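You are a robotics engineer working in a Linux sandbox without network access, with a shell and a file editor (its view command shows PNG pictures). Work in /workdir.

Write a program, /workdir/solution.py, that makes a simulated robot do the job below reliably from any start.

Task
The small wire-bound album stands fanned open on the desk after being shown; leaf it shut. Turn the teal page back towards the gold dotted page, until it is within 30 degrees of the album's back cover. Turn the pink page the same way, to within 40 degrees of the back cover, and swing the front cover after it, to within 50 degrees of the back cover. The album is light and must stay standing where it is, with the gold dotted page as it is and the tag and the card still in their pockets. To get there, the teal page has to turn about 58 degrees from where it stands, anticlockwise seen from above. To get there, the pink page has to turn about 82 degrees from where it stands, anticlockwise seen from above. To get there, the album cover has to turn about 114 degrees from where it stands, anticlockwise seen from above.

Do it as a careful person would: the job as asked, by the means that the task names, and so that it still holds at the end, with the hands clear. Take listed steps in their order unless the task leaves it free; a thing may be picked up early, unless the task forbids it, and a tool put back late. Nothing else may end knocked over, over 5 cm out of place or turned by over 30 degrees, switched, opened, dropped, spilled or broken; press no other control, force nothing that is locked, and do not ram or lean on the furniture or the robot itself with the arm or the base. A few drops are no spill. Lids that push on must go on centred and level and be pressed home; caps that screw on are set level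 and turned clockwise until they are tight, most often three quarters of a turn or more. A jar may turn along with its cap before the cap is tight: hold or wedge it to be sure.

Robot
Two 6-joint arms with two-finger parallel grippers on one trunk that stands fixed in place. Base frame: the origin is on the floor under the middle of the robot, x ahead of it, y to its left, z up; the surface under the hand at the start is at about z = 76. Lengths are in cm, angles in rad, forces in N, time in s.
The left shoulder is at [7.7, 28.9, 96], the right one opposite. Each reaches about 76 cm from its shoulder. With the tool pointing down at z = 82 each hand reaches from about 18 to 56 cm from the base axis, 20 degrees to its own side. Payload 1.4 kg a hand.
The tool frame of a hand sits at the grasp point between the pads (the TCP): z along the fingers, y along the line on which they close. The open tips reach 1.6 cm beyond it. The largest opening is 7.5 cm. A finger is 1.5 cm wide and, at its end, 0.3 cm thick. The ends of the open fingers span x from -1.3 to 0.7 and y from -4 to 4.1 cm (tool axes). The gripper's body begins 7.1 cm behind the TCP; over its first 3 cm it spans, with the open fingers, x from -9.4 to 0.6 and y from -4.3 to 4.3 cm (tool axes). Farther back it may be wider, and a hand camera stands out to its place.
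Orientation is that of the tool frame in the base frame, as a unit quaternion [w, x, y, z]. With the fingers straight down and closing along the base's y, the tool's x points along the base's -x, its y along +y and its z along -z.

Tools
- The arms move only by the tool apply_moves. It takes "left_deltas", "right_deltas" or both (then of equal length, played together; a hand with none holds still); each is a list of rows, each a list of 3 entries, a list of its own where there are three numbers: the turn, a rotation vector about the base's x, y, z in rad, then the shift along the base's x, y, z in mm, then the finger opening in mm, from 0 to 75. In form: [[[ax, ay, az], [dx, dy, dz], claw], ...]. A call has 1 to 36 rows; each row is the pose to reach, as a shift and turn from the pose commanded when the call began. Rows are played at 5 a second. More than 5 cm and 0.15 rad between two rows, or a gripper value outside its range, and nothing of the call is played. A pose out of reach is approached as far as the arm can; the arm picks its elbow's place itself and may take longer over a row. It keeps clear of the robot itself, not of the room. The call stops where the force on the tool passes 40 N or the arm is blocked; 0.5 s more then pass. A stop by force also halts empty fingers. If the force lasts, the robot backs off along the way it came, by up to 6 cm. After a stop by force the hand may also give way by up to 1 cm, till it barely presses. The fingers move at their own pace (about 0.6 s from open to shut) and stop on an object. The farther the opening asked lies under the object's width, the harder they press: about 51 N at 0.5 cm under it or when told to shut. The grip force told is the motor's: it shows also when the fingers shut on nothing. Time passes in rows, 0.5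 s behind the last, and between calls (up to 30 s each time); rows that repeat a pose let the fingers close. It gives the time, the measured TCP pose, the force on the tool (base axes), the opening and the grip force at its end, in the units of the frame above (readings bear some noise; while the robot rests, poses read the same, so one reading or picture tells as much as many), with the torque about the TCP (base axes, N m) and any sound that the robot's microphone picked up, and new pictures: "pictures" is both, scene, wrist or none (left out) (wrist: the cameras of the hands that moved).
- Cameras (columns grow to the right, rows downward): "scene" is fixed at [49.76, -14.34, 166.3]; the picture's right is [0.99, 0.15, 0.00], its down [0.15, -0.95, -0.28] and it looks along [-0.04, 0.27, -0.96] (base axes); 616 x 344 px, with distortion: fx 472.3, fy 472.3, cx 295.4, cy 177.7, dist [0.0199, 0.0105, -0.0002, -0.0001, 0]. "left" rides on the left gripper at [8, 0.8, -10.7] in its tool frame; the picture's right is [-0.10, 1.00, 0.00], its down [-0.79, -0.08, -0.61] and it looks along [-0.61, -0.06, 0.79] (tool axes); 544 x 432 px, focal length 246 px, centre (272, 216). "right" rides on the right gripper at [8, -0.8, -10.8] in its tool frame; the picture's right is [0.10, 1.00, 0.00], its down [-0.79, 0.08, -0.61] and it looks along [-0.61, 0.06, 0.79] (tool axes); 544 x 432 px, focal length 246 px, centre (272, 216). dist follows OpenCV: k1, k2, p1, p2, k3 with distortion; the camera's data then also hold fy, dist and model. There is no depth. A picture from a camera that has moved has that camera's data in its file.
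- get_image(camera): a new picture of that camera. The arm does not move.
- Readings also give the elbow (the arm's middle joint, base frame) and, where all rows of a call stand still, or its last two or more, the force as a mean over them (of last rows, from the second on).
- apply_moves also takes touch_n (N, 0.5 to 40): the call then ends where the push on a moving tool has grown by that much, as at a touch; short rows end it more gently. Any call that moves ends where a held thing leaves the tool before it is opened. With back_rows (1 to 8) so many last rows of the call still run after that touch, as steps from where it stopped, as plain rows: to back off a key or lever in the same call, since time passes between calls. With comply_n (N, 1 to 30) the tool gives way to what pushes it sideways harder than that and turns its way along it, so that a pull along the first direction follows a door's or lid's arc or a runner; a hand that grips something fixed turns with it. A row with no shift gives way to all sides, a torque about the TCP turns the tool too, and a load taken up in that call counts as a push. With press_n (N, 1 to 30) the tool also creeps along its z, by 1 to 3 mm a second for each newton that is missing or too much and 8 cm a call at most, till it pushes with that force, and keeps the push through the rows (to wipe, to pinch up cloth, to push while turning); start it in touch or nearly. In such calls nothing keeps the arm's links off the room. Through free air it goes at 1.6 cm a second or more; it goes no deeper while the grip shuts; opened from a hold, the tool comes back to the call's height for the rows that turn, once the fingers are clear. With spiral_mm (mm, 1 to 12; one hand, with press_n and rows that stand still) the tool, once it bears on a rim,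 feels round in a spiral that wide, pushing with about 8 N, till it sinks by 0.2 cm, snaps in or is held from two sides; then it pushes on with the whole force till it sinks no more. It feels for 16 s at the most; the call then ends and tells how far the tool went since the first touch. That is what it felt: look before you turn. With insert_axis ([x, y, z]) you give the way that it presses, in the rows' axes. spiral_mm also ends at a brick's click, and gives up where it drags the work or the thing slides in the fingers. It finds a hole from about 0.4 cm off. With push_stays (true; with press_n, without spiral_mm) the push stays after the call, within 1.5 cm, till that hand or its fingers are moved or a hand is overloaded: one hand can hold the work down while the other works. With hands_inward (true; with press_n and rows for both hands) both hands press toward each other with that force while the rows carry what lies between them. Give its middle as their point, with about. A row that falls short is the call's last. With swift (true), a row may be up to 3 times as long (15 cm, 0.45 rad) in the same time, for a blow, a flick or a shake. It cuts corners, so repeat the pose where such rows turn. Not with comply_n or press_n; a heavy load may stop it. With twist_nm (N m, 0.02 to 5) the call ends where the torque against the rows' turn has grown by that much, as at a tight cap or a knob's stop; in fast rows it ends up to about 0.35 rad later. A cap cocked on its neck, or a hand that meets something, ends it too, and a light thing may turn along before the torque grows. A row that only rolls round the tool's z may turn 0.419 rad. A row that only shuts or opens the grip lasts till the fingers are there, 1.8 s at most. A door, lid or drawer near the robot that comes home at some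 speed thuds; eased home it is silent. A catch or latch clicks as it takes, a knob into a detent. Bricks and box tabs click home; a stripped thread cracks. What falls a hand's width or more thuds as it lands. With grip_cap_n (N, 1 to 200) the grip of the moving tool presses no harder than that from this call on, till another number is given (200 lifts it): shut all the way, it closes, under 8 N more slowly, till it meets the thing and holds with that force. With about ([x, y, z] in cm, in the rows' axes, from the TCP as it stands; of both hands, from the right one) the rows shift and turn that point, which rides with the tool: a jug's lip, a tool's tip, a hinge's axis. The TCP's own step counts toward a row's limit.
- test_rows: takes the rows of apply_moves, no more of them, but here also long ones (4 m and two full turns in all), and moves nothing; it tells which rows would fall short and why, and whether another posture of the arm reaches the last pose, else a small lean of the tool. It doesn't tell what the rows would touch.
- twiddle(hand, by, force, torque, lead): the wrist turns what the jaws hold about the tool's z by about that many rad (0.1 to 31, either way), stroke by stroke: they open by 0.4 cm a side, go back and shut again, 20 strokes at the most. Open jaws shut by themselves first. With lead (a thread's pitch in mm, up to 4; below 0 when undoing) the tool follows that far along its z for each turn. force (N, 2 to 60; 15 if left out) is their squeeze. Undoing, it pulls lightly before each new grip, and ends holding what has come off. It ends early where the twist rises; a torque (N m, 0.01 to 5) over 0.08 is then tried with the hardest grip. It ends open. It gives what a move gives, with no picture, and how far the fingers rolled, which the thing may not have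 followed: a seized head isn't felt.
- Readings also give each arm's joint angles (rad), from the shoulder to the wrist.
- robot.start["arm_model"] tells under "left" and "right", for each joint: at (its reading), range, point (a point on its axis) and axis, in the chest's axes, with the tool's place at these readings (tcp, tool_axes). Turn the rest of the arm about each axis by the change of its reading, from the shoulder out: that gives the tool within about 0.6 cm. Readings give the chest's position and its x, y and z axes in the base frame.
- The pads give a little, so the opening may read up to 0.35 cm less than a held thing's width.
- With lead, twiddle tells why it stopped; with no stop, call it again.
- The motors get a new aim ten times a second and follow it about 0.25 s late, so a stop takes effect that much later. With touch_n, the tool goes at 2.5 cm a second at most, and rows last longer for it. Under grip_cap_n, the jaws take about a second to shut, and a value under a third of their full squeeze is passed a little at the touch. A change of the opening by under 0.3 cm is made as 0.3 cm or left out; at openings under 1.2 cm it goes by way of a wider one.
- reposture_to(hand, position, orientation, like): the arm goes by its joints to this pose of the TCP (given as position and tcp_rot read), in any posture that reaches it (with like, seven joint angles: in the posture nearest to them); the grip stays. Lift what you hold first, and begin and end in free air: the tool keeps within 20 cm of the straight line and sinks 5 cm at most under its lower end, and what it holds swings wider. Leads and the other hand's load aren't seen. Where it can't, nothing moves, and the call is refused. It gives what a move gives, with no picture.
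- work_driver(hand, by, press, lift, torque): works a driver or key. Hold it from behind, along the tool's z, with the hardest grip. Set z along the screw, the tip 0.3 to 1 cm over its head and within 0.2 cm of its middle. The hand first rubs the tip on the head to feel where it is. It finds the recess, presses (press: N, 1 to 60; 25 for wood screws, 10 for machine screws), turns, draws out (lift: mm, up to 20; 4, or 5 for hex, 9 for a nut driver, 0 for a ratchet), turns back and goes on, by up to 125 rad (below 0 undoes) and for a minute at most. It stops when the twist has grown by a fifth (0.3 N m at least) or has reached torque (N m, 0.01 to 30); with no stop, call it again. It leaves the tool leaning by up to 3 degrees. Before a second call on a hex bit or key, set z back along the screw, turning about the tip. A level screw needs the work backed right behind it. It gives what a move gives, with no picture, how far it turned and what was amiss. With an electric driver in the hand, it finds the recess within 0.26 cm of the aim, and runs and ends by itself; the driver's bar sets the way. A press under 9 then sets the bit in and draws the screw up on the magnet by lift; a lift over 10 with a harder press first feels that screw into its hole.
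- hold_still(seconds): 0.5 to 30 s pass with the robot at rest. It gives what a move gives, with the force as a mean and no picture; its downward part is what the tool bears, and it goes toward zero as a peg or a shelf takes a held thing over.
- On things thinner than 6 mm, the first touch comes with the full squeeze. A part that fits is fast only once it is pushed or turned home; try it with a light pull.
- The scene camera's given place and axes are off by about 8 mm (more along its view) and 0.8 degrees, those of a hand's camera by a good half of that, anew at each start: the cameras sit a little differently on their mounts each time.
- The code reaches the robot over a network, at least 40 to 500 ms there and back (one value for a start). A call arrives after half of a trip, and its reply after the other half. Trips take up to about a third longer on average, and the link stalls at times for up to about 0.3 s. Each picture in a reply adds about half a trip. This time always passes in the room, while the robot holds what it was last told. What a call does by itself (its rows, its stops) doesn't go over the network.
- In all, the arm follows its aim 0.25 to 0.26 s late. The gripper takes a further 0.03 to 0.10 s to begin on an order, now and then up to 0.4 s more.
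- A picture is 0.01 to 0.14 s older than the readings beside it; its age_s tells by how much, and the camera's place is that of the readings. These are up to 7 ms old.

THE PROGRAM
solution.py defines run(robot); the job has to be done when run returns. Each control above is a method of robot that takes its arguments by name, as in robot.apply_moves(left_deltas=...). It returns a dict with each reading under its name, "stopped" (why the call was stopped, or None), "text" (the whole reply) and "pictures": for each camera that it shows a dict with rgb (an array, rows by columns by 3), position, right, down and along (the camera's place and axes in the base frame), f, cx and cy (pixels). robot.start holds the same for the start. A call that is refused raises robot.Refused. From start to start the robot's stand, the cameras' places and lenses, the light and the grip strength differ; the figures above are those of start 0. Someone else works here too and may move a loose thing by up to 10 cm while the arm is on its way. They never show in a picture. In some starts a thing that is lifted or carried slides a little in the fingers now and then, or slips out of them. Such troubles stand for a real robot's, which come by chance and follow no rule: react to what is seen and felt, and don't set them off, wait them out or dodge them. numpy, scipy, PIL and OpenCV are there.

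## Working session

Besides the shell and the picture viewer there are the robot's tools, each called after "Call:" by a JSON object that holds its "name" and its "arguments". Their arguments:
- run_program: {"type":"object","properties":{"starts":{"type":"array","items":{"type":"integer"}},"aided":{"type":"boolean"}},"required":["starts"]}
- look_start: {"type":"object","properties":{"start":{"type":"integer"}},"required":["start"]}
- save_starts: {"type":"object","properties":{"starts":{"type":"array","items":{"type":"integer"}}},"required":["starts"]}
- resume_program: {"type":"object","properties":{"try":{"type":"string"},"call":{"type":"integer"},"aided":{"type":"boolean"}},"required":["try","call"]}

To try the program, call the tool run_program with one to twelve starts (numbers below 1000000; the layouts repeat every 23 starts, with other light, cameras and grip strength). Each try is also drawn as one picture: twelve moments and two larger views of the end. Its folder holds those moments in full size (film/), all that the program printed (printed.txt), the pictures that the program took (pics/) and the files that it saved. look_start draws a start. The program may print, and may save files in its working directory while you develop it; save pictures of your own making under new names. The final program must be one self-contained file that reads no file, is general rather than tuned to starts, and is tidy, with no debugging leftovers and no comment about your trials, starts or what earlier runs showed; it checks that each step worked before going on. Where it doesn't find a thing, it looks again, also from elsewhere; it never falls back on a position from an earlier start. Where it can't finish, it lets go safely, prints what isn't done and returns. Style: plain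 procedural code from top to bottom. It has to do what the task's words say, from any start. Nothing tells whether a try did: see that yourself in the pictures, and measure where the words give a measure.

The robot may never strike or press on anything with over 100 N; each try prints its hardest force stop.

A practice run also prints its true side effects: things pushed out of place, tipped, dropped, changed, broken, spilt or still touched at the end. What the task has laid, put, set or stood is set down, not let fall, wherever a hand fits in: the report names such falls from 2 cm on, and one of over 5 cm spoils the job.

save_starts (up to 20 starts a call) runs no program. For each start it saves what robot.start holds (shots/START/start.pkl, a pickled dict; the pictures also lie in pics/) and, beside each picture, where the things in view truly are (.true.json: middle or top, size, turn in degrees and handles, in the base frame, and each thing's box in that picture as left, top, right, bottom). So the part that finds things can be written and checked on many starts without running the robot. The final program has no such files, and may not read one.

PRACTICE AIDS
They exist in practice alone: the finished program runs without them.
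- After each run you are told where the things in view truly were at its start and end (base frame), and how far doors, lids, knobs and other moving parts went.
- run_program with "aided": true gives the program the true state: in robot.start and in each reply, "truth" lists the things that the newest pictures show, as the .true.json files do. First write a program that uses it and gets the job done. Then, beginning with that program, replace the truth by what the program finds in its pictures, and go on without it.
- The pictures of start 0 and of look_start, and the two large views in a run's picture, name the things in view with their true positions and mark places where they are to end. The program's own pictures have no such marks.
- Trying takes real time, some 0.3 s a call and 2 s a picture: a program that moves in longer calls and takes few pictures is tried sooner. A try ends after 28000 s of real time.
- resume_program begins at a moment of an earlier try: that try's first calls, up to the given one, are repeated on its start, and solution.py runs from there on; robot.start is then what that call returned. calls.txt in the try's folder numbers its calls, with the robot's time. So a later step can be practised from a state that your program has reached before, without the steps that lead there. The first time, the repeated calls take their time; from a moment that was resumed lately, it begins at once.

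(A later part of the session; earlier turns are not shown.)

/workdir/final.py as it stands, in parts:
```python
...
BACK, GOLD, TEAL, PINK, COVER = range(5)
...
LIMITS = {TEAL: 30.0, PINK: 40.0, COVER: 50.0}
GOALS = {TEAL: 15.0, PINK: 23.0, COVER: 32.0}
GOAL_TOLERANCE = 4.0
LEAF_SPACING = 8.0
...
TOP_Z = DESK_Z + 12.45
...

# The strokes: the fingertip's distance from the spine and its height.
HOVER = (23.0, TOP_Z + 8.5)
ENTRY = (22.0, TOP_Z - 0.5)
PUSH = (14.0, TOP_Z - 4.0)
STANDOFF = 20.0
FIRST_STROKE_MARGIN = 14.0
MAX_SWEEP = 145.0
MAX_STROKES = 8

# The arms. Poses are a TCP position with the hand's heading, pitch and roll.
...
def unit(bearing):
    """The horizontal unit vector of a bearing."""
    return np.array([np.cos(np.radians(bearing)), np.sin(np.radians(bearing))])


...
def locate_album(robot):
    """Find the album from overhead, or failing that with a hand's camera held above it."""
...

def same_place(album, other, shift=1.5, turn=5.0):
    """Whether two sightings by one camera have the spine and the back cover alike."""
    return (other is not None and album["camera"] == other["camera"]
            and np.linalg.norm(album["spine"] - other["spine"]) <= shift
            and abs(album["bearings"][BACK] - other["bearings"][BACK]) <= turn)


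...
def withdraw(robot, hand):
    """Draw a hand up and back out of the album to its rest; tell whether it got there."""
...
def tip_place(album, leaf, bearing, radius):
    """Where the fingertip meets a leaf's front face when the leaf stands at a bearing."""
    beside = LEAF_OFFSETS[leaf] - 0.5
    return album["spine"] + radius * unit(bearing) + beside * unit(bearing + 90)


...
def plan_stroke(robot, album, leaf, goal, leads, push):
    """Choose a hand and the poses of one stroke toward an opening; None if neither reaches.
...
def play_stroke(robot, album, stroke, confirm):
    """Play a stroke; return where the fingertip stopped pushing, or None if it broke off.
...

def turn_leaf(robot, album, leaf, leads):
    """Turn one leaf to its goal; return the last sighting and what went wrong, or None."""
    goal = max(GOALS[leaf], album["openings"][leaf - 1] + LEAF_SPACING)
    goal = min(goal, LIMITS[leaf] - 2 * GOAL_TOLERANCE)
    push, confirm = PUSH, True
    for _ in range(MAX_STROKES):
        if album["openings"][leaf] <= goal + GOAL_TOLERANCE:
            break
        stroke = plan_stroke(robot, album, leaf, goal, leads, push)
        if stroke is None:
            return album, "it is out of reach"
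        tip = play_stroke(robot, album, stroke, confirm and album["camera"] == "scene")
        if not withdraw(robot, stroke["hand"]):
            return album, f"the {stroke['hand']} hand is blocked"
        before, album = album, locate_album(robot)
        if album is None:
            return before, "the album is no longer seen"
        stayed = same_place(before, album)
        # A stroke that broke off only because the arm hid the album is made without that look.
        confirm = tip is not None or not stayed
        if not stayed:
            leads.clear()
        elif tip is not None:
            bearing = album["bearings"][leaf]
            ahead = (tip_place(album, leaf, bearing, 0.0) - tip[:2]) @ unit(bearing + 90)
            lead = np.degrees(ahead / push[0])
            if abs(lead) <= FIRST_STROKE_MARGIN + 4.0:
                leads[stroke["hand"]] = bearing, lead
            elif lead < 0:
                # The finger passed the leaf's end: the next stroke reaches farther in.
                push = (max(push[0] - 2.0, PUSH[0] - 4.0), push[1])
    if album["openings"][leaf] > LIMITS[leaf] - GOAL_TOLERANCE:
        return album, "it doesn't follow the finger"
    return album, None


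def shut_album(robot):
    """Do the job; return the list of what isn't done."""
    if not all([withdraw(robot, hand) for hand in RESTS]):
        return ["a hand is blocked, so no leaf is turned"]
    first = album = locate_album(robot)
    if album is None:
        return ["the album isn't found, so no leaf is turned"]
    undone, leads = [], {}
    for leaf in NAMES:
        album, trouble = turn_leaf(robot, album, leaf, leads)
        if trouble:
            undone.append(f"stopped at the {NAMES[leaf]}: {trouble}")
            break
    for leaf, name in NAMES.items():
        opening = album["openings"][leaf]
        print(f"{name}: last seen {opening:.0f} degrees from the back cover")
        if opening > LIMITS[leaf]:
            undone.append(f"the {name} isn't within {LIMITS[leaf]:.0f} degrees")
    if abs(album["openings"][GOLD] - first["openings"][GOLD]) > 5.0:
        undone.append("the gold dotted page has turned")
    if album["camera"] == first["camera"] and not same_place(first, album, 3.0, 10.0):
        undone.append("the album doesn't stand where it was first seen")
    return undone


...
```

View /workdir/runs/012_start6/film.png

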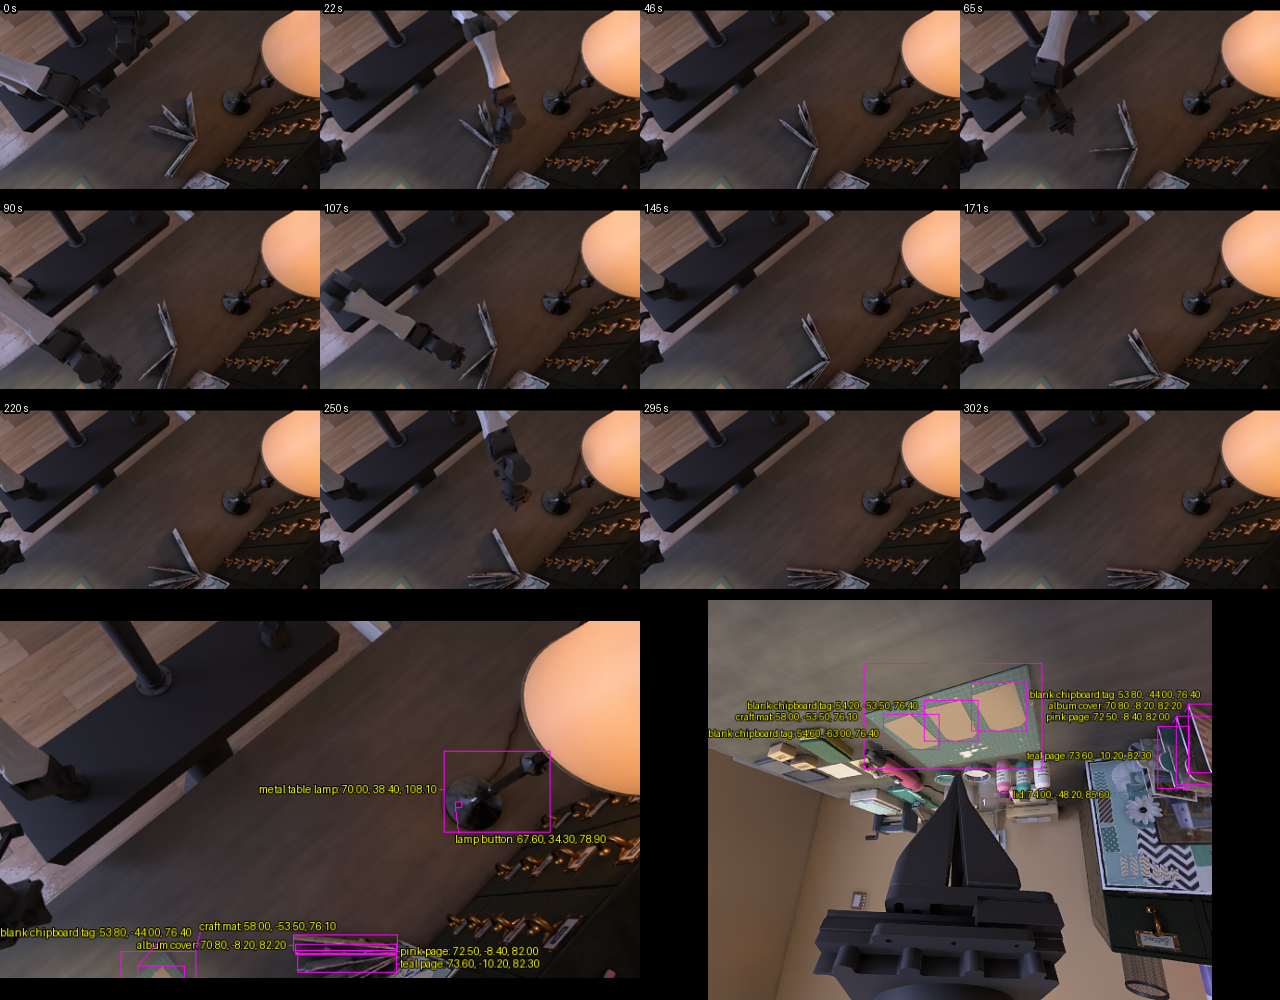

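```bash
cd /workdir && python3 - <<'EOF'
s = open('final.py').read()
def rep(a, b):
    global s
    assert s.count(a) == 1, a
    s = s.replace(a, b)
rep('''# The strokes: the fingertip's distance from the spine and its height.
HOVER = (23.0, TOP_Z + 8.5)
ENTRY = (22.0, TOP_Z - 0.5)
PUSH = (14.0, TOP_Z - 4.0)
STANDOFF = 20.0
''', '''# A stroke's stations (the fingertip's distance from the spine and its height), the gap that
# the finger needs between two leaves and how far behind a leaf it goes in.
HOVER = (23.0, TOP_Z + 8.5)
ENTRY = (22.0, TOP_Z - 0.5)
PUSH = (14.0, TOP_Z - 4.0)
FINGER_GAP = 15.0
STANDOFF = 20.0
''')
rep('''def same_place(album, other, shift=1.5, turn=5.0):
    """Whether two sightings by one camera have the spine and the back cover alike."""
    return (other is not None and album["camera"] == other["camera"]
            and np.linalg.norm(album["spine"] - other["spine"]) <= shift
''', '''def same_place(album, other):
    """Whether two sightings have the spine and the back cover alike, as far as cameras agree."""
    if other is None:
        return False
    shift, turn = (1.5, 5.0) if album["camera"] == other["camera"] else (4.5, 12.0)
    return (np.linalg.norm(album["spine"] - other["spine"]) <= shift
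''')
a = s.index('def turn_leaf'); b = s.index('def shut_album')
s = s[:a] + '''def turn_leaf(robot, album, leaf, leads):
    """Turn one leaf to its goal; return the last sighting and what went wrong, or None."""
    goal = max(GOALS[leaf], album["openings"][leaf - 1] + LEAF_SPACING)
    goal = min(goal, LIMITS[leaf] - 2 * GOAL_TOLERANCE)
    push, confirm, slides = PUSH, True, 0
    for _ in range(MAX_STROKES):
        if album["openings"][leaf] <= goal + GOAL_TOLERANCE:
            break
        if leaf != COVER and np.diff(album["openings"])[leaf] < FINGER_GAP:
            return album, "no finger fits behind it"
        stroke = plan_stroke(robot, album, leaf, goal, leads, push)
        if stroke is None:
            return album, "it is out of reach"
        tip = play_stroke(robot, album, stroke, confirm and album["camera"] == "scene")
        if not withdraw(robot, stroke["hand"]):
            return album, f"the {stroke['hand']} hand is blocked"

        before, album = album, locate_album(robot)
        if album is None:
            return before, "the album is no longer seen"
        stayed = same_place(before, album)
        # If the album hasn't moved after all, the arm hid it: the next stroke does without the look.
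        confirm = tip is not None or not stayed
        if not stayed or album["camera"] != before["camera"]:
            leads.clear()
        elif tip is not None:
            lead = measure_lead(album, leaf, tip, push[0])
            if abs(lead) <= MAX_LEAD:
                leads[stroke["hand"]] = album["bearings"][leaf], lead
            elif lead < 0:
                # The finger passed the leaf's end: the next stroke reaches farther in.
                push = (max(push[0] - 2.0, PUSH[0] - 4.0), push[1])
        if tip is not None and not stayed:
            slides += 1
            if slides > 1:
                return album, "the album slides when it is pushed"
    if album["openings"][leaf] > LIMITS[leaf] - GOAL_TOLERANCE:
        return album, "it doesn't follow the finger"
    return album, None


''' + s[b:]
rep('''def turn_leaf(''', '''def measure_lead(album, leaf, tip, radius):
    """By what angle a leaf is seen ahead of where the fingertip was read to have left it."""
    bearing = album["bearings"][leaf]
    ahead = (tip_place(album, leaf, bearing, radius) - tip[:2]) @ unit(bearing + 90)
    return np.degrees(ahead / radius)


def turn_leaf(''')
rep('''FIRST_STROKE_MARGIN = 14.0
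MAX_SWEEP = 145.0
MAX_STROKES = 8
''', '''
# How far a stroke stops short while camera and arm aren't matched, and the strokes' bounds.
FIRST_STROKE_MARGIN = 14.0
MAX_LEAD = 18.0
MAX_SWEEP = 145.0
MAX_STROKES = 8
''')
rep('''    if album["camera"] == first["camera"] and not same_place(first, album, 3.0, 10.0):
''', '''    turned = abs(album["bearings"][BACK] - first["bearings"][BACK])
    if np.linalg.norm(album["spine"] - first["spine"]) > 4.5 or turned > 15.0:
''')
rep("        # If the album hasn't moved after all, the arm hid it: the next stroke does without the look.\n",
    "        # Broken off though the album stayed: the arm may hide it, so the next stroke won't look.\n")
open('final.py', 'w').write(s)
EOF
awk 'length>100' final.py; python3 -m pyflakes final.py 2>/dev/null; cp final.py solution.py; sed -n 225,380p final.py
```

```text
    rest, angles = RESTS[hand]
    for _ in range(3):
        position, turn = read_pose(robot.hold_still(seconds=0.5), hand)
        poses = [(np.array(rest), attitude(*angles))]
        if position[2] < HOVER[1] - 3.0:
            drawn_back = position - turn.apply([0, 0, 4.0])
            poses.insert(0, (np.append(drawn_back[:2], HOVER[1]), turn))
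        if move(robot, hand, poses) is not None:
            return True
    return False


# ---------------------------------------------------------------- turning the leaves

def tip_place(album, leaf, bearing, radius):
    """Where the fingertip meets a leaf's front face when the leaf stands at a bearing."""
    beside = LEAF_OFFSETS[leaf] - 0.5
    return album["spine"] + radius * unit(bearing) + beside * unit(bearing + 90)


def wrist_yaw(album, leaf, hand, bearing, radius):
    """The arm's own heading toward a place on a leaf's arc, and the yaw wanted on top of it.

    The fingers should point a little into the push, so that their tip touches first, but
    not so much that the hand behind them swings into the next leaf.
    """
    dx, dy = tip_place(album, leaf, bearing, radius) - SHOULDERS[hand]
    heading = np.degrees(np.arctan2(dy, dx))
    inward = bearing + 180
    room = bearing - album["bearings"][leaf + 1] - 10 if leaf != COVER else np.inf
    slant = min(max(inward - heading, 20.0), room, 110.0)
    return heading, inward - slant - heading


def finger_pose(album, leaf, hand, bearing, station, max_yaw=MAX_WRIST_YAW):
    """The pose with the fingertip at a bearing and at a station's radius and height."""
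    radius, height = station
    tip = tip_place(album, leaf, bearing, radius)
    heading, yaw = wrist_yaw(album, leaf, hand, bearing, radius)
    pitch = np.interp(np.linalg.norm(tip - SHOULDERS[hand]), [58.0, 72.0], [50.0, 64.0])
    turn = attitude(heading + np.clip(yaw, -max_yaw, max_yaw), pitch)
    return np.append(tip, height) - turn.apply([0, 0, FINGERTIP]), turn


def plan_stroke(robot, album, leaf, goal, leads, push):
    """Choose a hand and the poses of one stroke toward an opening; None if neither reaches.

    leads holds, by hand, the bearing at which it last left a leaf and how far that leaf
    was then seen ahead of its fingertip. Without a lead from nearby, the stroke stops
    short by as much as camera and arm may be off.
    """
    now, target = album["bearings"][leaf], album["bearings"][BACK] - goal
    first = now - STANDOFF
    if leaf != COVER:
        first = max(first, (now + album["bearings"][leaf + 1]) / 2)

    def effort(hand):
        yaw = wrist_yaw(album, leaf, hand, first, push[0])[1]
        return abs(yaw) + np.linalg.norm(tip_place(album, leaf, target, push[0]) - SHOULDERS[hand])

    reading = robot.hold_still(seconds=0.5)
    for hand in sorted(SHOULDERS, key=effort):
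        seen_at, lead = leads.get(hand, (np.inf, 0.0))
        last = target - (lead if abs(target - seen_at) <= 30.0 else FIRST_STROKE_MARGIN)
        last = np.clip(last, first + 4.0, first + MAX_SWEEP)
        for share in (1.0, 0.8, 0.6):
            end = first + share * (last - first)
            arc = np.linspace(first, end, int((end - first) / 5) + 2)
            stroke = {
                "hand": hand,
                "hover": [finger_pose(album, leaf, hand, first, HOVER, max_yaw=0.0)],
                "enter": [finger_pose(album, leaf, hand, first, place) for place in (ENTRY, push)],
                "sweep": [finger_pose(album, leaf, hand, bearing, push) for bearing in arc[1:]],
                "leave": [finger_pose(album, leaf, hand, max(end - 12.0, first), place)
                          for place in (push, HOVER)]}
            poses = stroke["hover"] + stroke["enter"] + stroke["sweep"] + stroke["leave"]
            rows = make_rows(read_pose(reading, hand), poses, np.inf, np.inf)
            if "every row is in reach" in robot.test_rows(**{hand + "_deltas": rows})["text"]:
                return stroke
    return None


def play_stroke(robot, album, stroke, confirm):
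    """Play a stroke; return where the fingertip stopped pushing, or None if it broke off.

    With confirm, the album must still be seen in its place when the hand has come near.
    """
    hand = stroke["hand"]
    if move(robot, hand, stroke["hover"]) is None:
        return None
    if confirm and not same_place(album, find_album(robot, "scene")):
        return None
    if move(robot, hand, stroke["enter"], step=2.0) is None:
        return None
    tip = move(robot, hand, stroke["sweep"], step=2.0)
    move(robot, hand, stroke["leave"], step=2.0)
    return tip


def measure_lead(album, leaf, tip, radius):
    """By what angle a leaf is seen ahead of where the fingertip was read to have left it."""
    bearing = album["bearings"][leaf]
    ahead = (tip_place(album, leaf, bearing, radius) - tip[:2]) @ unit(bearing + 90)
    return np.degrees(ahead / radius)


def turn_leaf(robot, album, leaf, leads):
    """Turn one leaf to its goal; return the last sighting and what went wrong, or None."""
    goal = max(GOALS[leaf], album["openings"][leaf - 1] + LEAF_SPACING)
    goal = min(goal, LIMITS[leaf] - 2 * GOAL_TOLERANCE)
    push, confirm, slides = PUSH, True, 0
    for _ in range(MAX_STROKES):
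        if album["openings"][leaf] <= goal + GOAL_TOLERANCE:
            break
        if leaf != COVER and np.diff(album["openings"])[leaf] < FINGER_GAP:
            return album, "no finger fits behind it"
        stroke = plan_stroke(robot, album, leaf, goal, leads, push)
        if stroke is None:
            return album, "it is out of reach"
        tip = play_stroke(robot, album, stroke, confirm and album["camera"] == "scene")
        if not withdraw(robot, stroke["hand"]):
            return album, f"the {stroke['hand']} hand is blocked"

        before, album = album, locate_album(robot)
        if album is None:
            return before, "the album is no longer seen"
        stayed = same_place(before, album)
        # Broken off though the album stayed: the arm may hide it, so the next stroke won't look.
        confirm = tip is not None or not stayed
        if not stayed or album["camera"] != before["camera"]:
            leads.clear()
        elif tip is not None:
            lead = measure_lead(album, leaf, tip, push[0])
            if abs(lead) <= MAX_LEAD:
                leads[stroke["hand"]] = album["bearings"][leaf], lead
            elif lead < 0:
                # The finger passed the leaf's end: the next stroke reaches farther in.
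                push = (max(push[0] - 2.0, PUSH[0] - 4.0), push[1])
        if tip is not None and not stayed:
            slides += 1
            if slides > 1:
                return album, "the album slides when it is pushed"
    if album["openings"][leaf] > LIMITS[leaf] - GOAL_TOLERANCE:
        return album, "it doesn't follow the finger"
    return album, None


def shut_album(robot):
    """Do the job; return the list of what isn't done."""
    if not all([withdraw(robot, hand) for hand in RESTS]):
        return ["a hand is blocked, so no leaf is turned"]
    first = album = locate_album(robot)
    if album is None:
        return ["the album isn't found, so no leaf is turned"]
    undone, leads = [], {}
    for leaf in NAMES:
```

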